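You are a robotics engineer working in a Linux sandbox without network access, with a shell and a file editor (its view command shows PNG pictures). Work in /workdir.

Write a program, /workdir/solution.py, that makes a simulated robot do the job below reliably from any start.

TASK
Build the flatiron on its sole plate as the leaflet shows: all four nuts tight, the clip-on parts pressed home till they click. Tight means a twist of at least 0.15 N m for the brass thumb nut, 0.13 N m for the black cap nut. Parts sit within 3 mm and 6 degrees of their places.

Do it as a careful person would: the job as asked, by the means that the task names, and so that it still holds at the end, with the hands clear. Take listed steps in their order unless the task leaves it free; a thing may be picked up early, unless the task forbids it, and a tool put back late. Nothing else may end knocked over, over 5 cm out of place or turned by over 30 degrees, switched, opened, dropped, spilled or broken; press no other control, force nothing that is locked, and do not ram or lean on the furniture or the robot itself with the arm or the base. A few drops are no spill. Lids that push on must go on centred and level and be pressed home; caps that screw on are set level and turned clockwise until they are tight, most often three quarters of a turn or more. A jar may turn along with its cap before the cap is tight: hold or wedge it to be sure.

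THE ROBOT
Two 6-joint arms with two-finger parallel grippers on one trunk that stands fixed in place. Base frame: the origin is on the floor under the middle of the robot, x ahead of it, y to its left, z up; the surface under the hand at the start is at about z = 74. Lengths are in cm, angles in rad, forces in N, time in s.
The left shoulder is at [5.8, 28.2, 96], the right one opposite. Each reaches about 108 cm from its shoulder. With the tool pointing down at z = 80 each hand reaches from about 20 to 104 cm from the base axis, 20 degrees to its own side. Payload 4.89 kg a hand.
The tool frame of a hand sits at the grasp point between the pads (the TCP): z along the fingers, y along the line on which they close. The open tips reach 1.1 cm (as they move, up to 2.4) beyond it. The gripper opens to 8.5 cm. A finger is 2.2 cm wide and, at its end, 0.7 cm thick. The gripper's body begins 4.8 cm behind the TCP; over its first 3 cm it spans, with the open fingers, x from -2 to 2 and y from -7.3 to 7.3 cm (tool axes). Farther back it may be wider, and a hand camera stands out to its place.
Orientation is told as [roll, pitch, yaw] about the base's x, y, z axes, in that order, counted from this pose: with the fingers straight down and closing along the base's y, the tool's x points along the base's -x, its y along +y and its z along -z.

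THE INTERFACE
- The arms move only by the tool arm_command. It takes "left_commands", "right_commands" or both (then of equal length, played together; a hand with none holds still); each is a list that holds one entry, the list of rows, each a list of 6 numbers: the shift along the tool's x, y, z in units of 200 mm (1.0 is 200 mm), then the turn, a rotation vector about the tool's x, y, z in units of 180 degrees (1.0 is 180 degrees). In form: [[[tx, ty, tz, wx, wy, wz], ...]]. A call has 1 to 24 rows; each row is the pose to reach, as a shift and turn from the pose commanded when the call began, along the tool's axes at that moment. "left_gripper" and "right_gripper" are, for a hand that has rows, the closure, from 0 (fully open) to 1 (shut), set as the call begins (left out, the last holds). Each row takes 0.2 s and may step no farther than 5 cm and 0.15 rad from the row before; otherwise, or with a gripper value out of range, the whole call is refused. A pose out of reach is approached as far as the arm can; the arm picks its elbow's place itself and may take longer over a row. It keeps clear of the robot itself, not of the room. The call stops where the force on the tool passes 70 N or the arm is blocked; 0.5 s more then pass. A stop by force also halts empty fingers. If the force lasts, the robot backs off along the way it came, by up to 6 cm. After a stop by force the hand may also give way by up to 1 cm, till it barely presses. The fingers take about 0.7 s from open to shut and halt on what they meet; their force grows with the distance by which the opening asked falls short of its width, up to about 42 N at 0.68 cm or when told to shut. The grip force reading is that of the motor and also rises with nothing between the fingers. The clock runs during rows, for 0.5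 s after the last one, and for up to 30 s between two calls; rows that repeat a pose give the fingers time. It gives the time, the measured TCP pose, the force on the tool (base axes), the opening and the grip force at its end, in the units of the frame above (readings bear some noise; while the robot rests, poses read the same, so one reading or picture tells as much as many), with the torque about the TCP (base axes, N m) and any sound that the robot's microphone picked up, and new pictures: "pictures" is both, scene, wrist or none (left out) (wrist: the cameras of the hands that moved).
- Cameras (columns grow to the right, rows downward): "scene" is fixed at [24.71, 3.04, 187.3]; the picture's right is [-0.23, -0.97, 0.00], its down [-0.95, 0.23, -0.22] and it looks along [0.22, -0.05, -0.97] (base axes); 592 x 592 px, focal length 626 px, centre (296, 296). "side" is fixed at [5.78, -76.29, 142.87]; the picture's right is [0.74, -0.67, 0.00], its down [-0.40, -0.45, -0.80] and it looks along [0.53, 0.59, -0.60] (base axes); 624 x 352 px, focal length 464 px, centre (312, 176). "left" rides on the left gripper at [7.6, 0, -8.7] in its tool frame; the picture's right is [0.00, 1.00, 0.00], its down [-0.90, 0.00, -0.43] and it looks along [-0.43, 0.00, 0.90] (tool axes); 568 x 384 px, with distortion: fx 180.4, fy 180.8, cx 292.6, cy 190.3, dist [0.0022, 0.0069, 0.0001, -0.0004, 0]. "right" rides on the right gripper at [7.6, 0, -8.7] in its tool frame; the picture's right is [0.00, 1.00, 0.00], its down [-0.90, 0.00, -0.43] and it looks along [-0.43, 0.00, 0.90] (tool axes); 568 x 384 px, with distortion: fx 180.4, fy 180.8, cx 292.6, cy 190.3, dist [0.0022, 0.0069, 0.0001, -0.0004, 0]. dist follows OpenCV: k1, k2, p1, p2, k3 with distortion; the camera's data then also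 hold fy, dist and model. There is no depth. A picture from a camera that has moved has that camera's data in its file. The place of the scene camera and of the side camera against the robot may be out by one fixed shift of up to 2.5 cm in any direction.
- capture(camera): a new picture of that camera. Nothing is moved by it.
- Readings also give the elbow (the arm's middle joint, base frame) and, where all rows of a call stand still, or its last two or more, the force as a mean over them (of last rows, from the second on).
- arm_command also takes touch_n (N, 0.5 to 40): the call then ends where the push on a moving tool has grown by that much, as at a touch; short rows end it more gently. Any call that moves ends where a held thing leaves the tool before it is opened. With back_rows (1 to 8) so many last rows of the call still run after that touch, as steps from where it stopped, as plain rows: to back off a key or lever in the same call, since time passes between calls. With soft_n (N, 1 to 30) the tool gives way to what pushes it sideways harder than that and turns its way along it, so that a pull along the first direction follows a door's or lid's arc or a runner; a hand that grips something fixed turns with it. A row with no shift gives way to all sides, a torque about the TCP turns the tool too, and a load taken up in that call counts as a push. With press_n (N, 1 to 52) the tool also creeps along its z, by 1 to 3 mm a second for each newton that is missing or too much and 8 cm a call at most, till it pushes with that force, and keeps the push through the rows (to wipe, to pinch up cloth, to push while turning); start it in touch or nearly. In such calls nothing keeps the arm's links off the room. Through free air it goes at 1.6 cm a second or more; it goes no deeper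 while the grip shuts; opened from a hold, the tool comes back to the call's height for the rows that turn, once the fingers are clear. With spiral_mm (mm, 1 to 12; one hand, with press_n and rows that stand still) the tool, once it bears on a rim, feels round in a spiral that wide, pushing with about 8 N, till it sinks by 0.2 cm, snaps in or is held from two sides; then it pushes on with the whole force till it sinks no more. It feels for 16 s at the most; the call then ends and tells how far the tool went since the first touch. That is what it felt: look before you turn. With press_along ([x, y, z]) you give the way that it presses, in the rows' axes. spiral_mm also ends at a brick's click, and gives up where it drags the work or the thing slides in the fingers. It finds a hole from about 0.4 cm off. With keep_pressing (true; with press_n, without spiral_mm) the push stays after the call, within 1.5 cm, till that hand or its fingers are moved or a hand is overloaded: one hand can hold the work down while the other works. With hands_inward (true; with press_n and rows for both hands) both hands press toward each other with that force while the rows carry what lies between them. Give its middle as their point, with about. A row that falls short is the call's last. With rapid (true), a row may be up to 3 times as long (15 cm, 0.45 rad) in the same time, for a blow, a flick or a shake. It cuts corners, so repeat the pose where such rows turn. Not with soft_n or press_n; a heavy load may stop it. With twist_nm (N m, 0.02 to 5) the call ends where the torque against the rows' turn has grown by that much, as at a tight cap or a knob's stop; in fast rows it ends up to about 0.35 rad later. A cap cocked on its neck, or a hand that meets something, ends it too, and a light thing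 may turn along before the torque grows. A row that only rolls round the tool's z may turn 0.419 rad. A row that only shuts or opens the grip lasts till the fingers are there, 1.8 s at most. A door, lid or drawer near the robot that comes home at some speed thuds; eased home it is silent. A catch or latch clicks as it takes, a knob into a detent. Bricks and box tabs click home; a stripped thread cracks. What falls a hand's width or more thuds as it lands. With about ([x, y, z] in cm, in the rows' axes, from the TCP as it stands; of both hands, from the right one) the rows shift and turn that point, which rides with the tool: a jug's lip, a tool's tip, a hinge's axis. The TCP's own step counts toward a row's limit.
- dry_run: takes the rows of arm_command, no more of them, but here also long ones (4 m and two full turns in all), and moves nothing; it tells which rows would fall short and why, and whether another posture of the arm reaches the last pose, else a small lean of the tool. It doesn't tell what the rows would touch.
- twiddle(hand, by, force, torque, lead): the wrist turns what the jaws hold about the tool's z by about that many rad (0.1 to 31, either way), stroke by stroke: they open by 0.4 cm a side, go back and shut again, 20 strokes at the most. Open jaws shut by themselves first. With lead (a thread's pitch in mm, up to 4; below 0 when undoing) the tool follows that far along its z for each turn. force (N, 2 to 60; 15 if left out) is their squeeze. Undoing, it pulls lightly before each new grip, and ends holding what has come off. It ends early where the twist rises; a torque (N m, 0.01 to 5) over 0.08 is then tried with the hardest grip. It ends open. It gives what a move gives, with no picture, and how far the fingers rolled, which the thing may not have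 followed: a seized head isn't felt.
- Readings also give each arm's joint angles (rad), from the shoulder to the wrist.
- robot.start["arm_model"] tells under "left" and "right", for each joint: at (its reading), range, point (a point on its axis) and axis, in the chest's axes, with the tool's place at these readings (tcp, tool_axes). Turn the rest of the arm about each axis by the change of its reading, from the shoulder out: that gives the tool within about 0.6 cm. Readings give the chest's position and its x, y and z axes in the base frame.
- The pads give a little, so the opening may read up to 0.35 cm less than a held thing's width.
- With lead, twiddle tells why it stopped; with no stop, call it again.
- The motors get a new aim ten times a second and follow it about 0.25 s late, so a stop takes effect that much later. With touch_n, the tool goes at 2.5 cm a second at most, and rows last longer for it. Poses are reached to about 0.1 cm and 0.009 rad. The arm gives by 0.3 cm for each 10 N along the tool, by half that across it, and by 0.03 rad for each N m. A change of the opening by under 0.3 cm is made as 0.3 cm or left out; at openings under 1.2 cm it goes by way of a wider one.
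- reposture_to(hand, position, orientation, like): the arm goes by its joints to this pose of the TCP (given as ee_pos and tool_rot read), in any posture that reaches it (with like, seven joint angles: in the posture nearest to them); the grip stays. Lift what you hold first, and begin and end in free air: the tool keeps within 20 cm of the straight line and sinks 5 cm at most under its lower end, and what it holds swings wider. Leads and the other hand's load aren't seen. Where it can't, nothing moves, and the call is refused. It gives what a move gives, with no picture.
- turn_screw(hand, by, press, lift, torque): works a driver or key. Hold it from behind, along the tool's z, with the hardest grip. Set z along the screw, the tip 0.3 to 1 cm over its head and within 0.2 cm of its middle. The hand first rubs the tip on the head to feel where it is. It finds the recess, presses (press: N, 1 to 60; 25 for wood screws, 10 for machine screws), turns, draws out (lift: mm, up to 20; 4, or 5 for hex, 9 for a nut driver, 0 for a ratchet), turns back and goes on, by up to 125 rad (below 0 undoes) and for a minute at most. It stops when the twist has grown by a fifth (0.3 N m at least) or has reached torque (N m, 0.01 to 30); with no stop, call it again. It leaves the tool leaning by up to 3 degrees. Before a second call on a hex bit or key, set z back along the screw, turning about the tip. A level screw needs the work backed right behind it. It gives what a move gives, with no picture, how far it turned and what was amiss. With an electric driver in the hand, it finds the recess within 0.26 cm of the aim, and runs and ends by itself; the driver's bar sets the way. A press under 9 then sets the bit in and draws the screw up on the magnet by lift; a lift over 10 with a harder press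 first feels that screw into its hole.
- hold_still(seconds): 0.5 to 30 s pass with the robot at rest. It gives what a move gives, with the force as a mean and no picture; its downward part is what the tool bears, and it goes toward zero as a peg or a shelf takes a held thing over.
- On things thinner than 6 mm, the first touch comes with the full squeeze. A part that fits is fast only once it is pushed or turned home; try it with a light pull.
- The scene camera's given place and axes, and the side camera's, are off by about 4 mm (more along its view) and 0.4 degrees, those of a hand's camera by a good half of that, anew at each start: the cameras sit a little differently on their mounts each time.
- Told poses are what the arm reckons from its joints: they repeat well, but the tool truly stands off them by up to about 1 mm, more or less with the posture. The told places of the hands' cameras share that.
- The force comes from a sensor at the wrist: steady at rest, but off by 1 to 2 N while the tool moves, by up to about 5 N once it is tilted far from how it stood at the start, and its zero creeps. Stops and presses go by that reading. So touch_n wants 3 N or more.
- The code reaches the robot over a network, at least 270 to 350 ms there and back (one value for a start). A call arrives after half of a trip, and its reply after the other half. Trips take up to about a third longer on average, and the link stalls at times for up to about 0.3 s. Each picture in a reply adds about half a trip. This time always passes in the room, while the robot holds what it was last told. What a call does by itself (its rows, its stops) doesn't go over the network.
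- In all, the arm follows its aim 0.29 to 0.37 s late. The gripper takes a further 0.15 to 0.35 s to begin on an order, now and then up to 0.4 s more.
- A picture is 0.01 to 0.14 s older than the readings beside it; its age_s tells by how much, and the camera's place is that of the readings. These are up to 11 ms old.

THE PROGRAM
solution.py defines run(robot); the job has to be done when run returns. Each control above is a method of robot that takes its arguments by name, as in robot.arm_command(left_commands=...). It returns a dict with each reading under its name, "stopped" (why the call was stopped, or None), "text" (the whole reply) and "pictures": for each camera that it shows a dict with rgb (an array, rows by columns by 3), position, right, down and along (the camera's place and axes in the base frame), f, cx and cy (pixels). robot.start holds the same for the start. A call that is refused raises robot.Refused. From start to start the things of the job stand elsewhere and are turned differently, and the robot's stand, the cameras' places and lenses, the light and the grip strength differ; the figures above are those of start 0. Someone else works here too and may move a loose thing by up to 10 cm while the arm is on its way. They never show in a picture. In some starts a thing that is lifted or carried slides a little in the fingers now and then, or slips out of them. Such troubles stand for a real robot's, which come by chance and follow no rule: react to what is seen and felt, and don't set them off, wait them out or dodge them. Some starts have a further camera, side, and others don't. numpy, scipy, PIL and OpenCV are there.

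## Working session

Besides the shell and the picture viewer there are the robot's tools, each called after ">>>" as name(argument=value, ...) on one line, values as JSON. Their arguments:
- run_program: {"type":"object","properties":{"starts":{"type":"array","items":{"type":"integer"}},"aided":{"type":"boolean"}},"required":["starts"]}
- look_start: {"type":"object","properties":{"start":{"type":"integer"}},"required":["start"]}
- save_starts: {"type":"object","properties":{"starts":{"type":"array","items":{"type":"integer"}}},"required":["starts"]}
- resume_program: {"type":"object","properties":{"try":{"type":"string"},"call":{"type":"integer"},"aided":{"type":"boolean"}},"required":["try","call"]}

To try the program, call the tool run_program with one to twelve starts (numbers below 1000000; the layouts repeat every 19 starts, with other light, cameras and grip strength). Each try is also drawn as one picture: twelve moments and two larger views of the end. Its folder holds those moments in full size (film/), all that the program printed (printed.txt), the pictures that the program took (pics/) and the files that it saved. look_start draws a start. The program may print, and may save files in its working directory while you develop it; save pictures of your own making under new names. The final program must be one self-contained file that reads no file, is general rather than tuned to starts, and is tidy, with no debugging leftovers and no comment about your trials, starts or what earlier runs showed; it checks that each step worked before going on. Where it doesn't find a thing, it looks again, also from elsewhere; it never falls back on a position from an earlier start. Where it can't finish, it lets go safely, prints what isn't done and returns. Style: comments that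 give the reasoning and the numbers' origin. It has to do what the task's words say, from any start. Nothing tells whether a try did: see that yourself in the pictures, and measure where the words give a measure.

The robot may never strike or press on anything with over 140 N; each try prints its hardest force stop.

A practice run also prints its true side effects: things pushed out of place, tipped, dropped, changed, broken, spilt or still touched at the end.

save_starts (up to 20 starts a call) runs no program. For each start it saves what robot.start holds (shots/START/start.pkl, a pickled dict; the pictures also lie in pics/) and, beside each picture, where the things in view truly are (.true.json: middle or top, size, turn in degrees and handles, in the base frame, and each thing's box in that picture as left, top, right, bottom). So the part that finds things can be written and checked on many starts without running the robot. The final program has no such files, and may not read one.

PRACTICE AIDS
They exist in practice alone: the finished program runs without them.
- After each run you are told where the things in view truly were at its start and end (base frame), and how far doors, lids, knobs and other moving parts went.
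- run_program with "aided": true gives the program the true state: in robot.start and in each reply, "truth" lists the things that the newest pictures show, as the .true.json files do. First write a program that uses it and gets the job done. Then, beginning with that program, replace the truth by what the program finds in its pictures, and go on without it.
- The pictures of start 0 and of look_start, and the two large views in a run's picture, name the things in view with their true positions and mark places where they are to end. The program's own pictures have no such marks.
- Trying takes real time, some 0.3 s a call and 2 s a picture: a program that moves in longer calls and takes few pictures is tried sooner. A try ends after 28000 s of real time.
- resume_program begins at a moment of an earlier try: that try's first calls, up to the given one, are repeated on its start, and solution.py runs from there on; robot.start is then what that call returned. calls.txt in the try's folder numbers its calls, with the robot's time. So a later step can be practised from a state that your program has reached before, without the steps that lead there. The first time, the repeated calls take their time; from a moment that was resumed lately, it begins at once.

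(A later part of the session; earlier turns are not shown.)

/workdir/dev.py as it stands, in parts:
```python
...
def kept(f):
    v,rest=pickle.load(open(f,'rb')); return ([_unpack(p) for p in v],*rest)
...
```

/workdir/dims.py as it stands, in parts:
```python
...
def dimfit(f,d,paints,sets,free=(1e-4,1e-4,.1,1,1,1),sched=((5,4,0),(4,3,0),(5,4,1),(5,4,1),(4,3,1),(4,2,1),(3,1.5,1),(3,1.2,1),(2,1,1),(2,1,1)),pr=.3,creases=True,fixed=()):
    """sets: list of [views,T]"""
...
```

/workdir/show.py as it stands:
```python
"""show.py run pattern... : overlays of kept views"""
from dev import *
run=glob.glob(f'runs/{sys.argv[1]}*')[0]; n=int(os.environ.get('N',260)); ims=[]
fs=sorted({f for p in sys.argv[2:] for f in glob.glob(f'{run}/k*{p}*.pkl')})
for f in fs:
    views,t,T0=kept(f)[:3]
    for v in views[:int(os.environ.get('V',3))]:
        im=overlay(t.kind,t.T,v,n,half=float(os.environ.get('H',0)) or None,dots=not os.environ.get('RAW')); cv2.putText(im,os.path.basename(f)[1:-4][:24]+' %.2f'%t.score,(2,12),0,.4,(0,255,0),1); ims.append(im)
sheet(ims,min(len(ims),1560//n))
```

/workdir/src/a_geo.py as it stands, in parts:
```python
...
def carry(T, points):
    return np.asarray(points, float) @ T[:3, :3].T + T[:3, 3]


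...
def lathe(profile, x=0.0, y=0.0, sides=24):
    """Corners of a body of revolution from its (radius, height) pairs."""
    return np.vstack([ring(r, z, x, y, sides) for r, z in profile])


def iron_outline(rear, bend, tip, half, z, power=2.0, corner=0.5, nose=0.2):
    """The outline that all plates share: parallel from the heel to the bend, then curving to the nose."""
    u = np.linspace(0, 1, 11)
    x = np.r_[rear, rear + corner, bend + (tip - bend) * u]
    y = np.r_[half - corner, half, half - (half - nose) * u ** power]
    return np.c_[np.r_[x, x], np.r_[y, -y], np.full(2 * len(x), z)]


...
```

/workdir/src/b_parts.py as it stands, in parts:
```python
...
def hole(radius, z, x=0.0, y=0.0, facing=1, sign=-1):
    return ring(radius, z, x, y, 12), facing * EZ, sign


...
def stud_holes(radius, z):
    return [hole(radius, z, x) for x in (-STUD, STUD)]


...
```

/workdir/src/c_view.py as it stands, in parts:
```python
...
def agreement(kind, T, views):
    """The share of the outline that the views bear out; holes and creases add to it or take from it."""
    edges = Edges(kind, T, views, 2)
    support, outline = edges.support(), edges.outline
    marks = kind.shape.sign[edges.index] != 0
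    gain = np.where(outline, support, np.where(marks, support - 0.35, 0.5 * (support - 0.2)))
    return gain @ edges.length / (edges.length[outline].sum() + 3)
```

View /workdir/v/a.png

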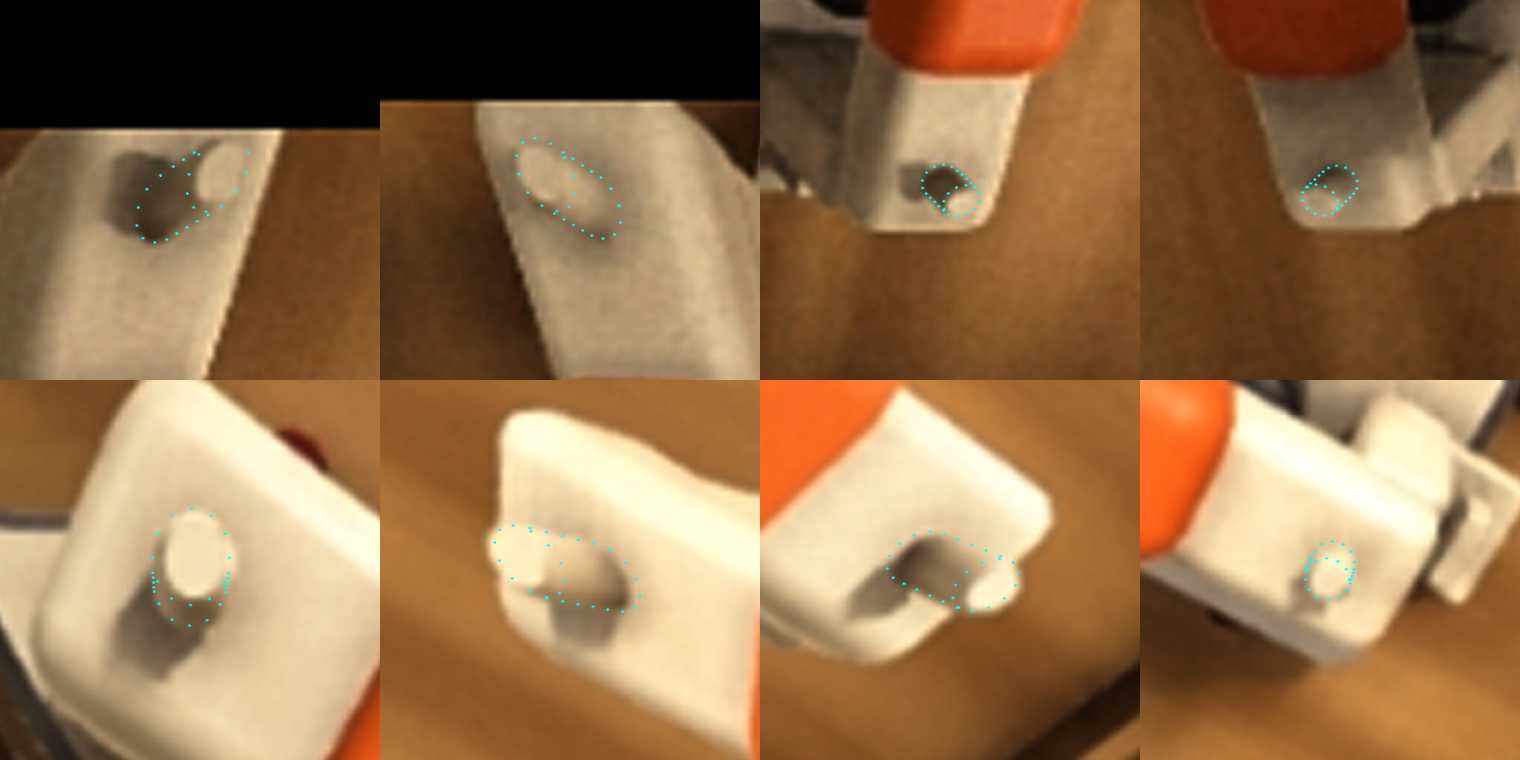

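```bash
cd /workdir; N=520 V=2 python show.py 018 0378_parent_press 0443_parent_cover 0288_parent_press
```

```text
(no output)
```

View /workdir/v/a.png

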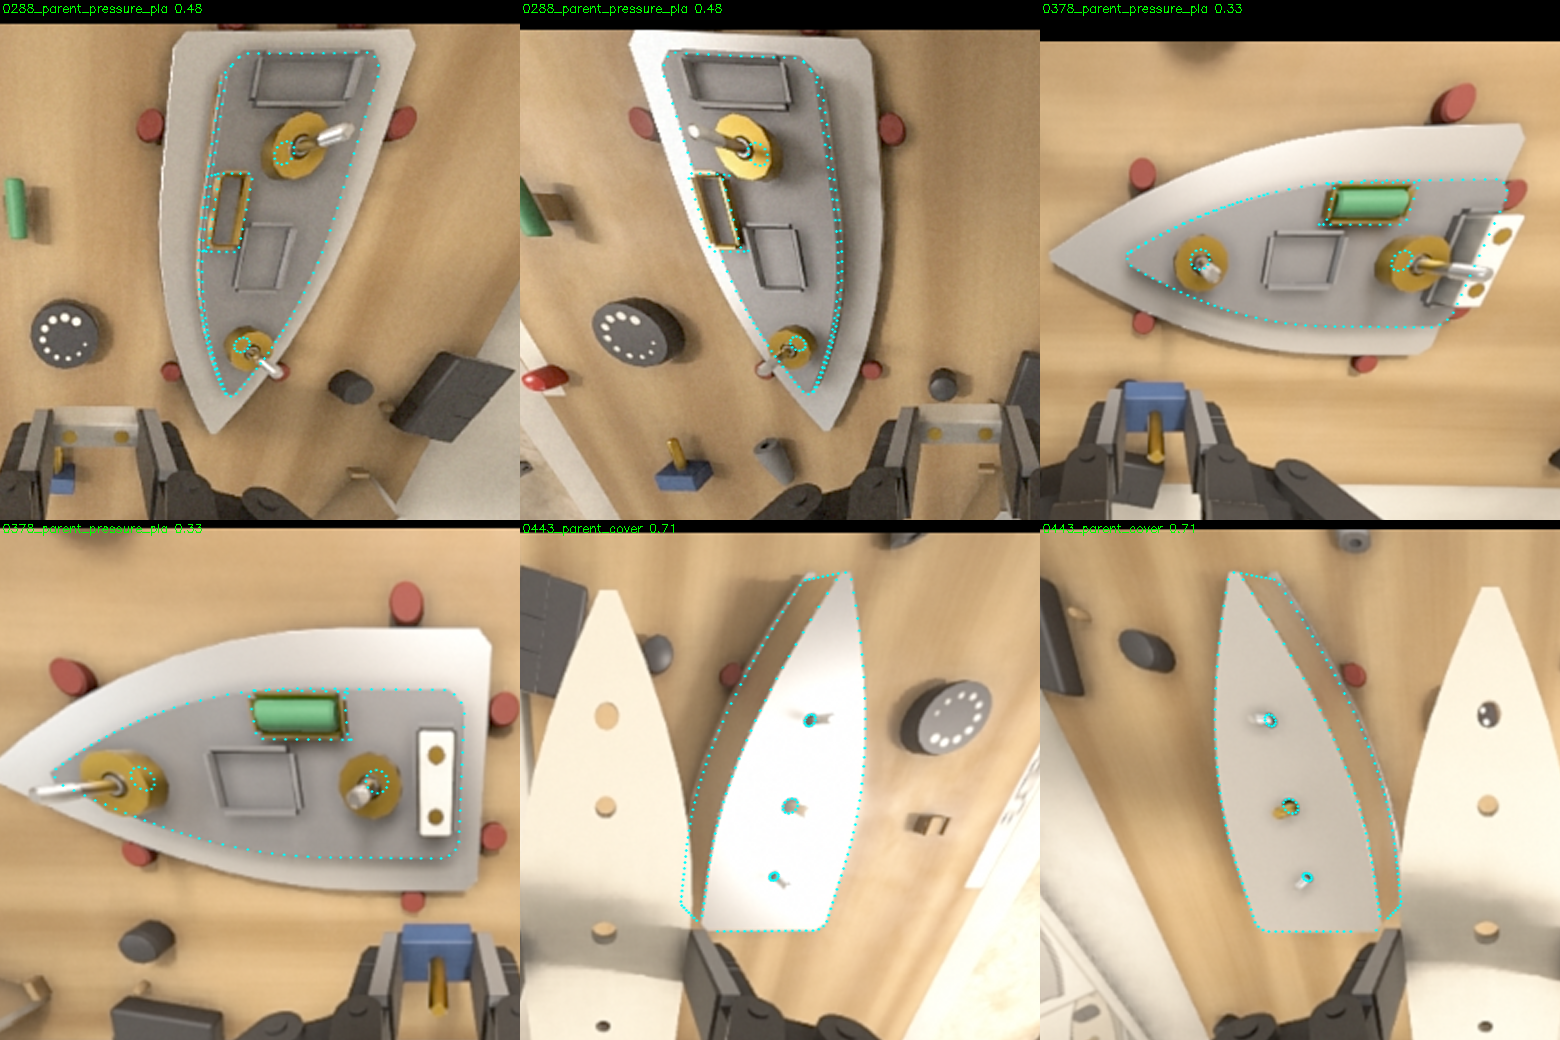

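```bash
cd /workdir; cat > t28.py <<'E'
from dims import *
def S(*pats):
    out=[]
    for p in pats:
        for f in sorted(glob.glob(f'runs/018*/k*{p}*')):
            vs,t,T0=kept(f)[:3]; out.append([vs,t.T])
    return out
def show(K,sets): print([round(float(agreement(K,T,v)),2) for v,T in sets],[round(float(carry(T,K.shape.corners)[:,2].min()),2) for v,T in sets])
fr=(.03,.03,.1,1,1,1)
s=S('inspect_cover','placed_cover','parent_cover')
f=lambda d:([np.vstack([iron_outline(d['r0'],d['b0'],d['t0'],d['h0'],0,nose=d['n0']),iron_outline(d['r1'],d['b1'],d['t1'],d['h1'],3.5,corner=d['c'],nose=d['n1'])])],stud_holes(.28,3.5)+[hole(.43,3.5)])
show(COVER,s); show(dimfit(f,dict(r0=-8.6,b0=-3.54,t0=11,h0=4.82,r1=-8.4,b1=-3.65,t1=10.18,h1=4.21,c=.5,n0=.2,n1=.2),['steel'],s,fr,pr=.15),s)
s=S('inspect_handle','placed_handle','parent_handle','meeting')
d=dict(g0=-4.67,g1=4.87,gw=1.29,gz0=4.27,gz1=5.97,b0=-7.68,b1=7.56,bw=1.15,bz0=4,bz1=5.45,l0=-7.7,l1=-6.2,lw=1.38,lz=4.55,f0=6.1,f1=7.5,fw=.97,o0=-9.3,ow=1.18,oz=.75,t0=-8.81,t1=-8.33,tw=.65,tz=1.96,p0=-6.6,p1=6.5,pr=.29,pz=6.15,gb=.3,bb=.22)
f=lambda d:([box((d['g0'],d['g1']),(-d['gw'],d['gw']),(d['gz0'],d['gz1']),d['gb']),box((d['b0'],d['b1']),(-d['bw'],d['bw']),(d['bz0'],d['bz1']),d['bb']),box((d['l0'],d['l1']),(-d['lw'],d['lw']),(0,d['lz']),.15),box((d['f0'],d['f1']),(-d['fw'],d['fw']),(0,5),.15),box((d['o0'],-7.5),(-d['ow'],d['ow']),(0,d['oz'])),box((d['t0'],d['t1']),(-d['tw'],d['tw']),(.5,d['tz']))]+[lathe([(d['pr'],5),(d['pr'],d['pz'])],d[x],sides=12) for x in('p0','p1')]+[lathe([(.29,-.6),(.29,.5)],x,sides=12) for x in(-7,6.8)],[])
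show(HANDLE,s); show(dimfit(f,d,['orange','cream'],s,fr,pr=.08,creases=False),s)
s=S('inspect_thermo','hover_thermo','placed_thermo')
f=lambda d:([box((-d['a'],d['a']),(-d['b'],d['b']),(0,d['h'])),lathe([(d['r'],1.3),(d['r'],d['t'])],sides=12)],[])
show(THERMOSTAT,s); show(dimfit(f,dict(a=1.275,b=.86,h=1.36,r=.275,t=3.8),['blue','brass'],s,fr,pr=.1),s)
s=S('inspect_lamp','hover_lamp')
f=lambda d:([lathe([(d['r'],0),(d['r'],d['h']),(d['r1'],d['h1']),(.2,d['h2'])])],[])
show(LAMP,s); show(dimfit(f,dict(r=.66,h=1.,r1=.5,h1=1.25,h2=1.4),['red'],s,fr,pr=.1),s)
s=S('inspect_dial','hover_dial','placed_dial')
f=lambda d:([lathe([(d['r'],0),(d['r'],d['h'])])],[hole(d['r0'] + k*d['dr']/10, d['h2'], d['R'] * np.cos(d['a']/10 * k), -d['R'] * np.sin(d['a']/10 * k), sign=1) for k in range(10)])
show(DIAL,s); show(dimfit(f,dict(r=1.96,h=1.3,h2=1.3,r0=.1,dr=.167,R=1.25,a=5.6),['dotted'],s,fr,pr=.1),s)
E
python t28.py
```

```text
[0.53, 0.67, 0.65] [74.84, 75.51, 75.57]
r0=-8.587 b0=-3.629 t0=11.249 h0=4.741 r1=-8.414 b1=-3.736 t1=10.196 h1=4.210 c=0.532 n0=0.065 n1=0.211
rms [0.21 0.16 0.16]
[0.55, 0.68, 0.67] [74.8, 75.51, 75.5]
[0.62, 0.64, 0.45, 0.55] [74.87, 79.25, 79.15, 93.8]
g0=-4.686 g1=4.900 gw=1.331 gz0=4.184 gz1=5.977 b0=-7.673 b1=7.545 bw=1.168 bz0=4.009 bz1=5.432 l0=-7.689 l1=-6.241 lw=1.373 lz=4.536 f0=6.132 f1=7.484 fw=0.984 o0=-9.300 ow=1.177 oz=0.754 t0=-8.798 t1=-8.328 tw=0.650 tz=1.970 p0=-6.650 p1=6.529 pr=0.277 pz=6.174 gb=0.393 bb=0.245
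rms [0.16 0.2  0.23 0.18]
[0.67, 0.67, 0.5, 0.58] [74.92, 79.27, 79.13, 93.67]
[0.82, 0.73, 0.71, 0.88, 0.75] [74.94, 74.87, 74.94, 74.87, 76.94]
a=1.283 b=0.878 h=1.352 r=0.278 t=3.756
rms [0.2  0.25 0.14 0.13 0.17]
[0.82, 0.73, 0.75, 0.88, 0.82] [74.89, 74.87, 74.76, 74.83, 76.96]
[0.82, 0.8] [74.91, 74.91]
r=0.639 h=1.000 r1=0.579 h1=1.279 h2=1.400
rms [0.15 0.13]
[0.83, 0.86] [74.82, 74.35]
[0.98, 0.96, 0.93] [74.87, 74.87, 79.72]
r=1.924 h=1.425 h2=1.513 r0=0.091 dr=0.168 R=1.225 a=5.603
rms [0.17 0.14 0.17]
[1.25, 1.19, 1.23] [74.67, 74.66, 79.71]
```

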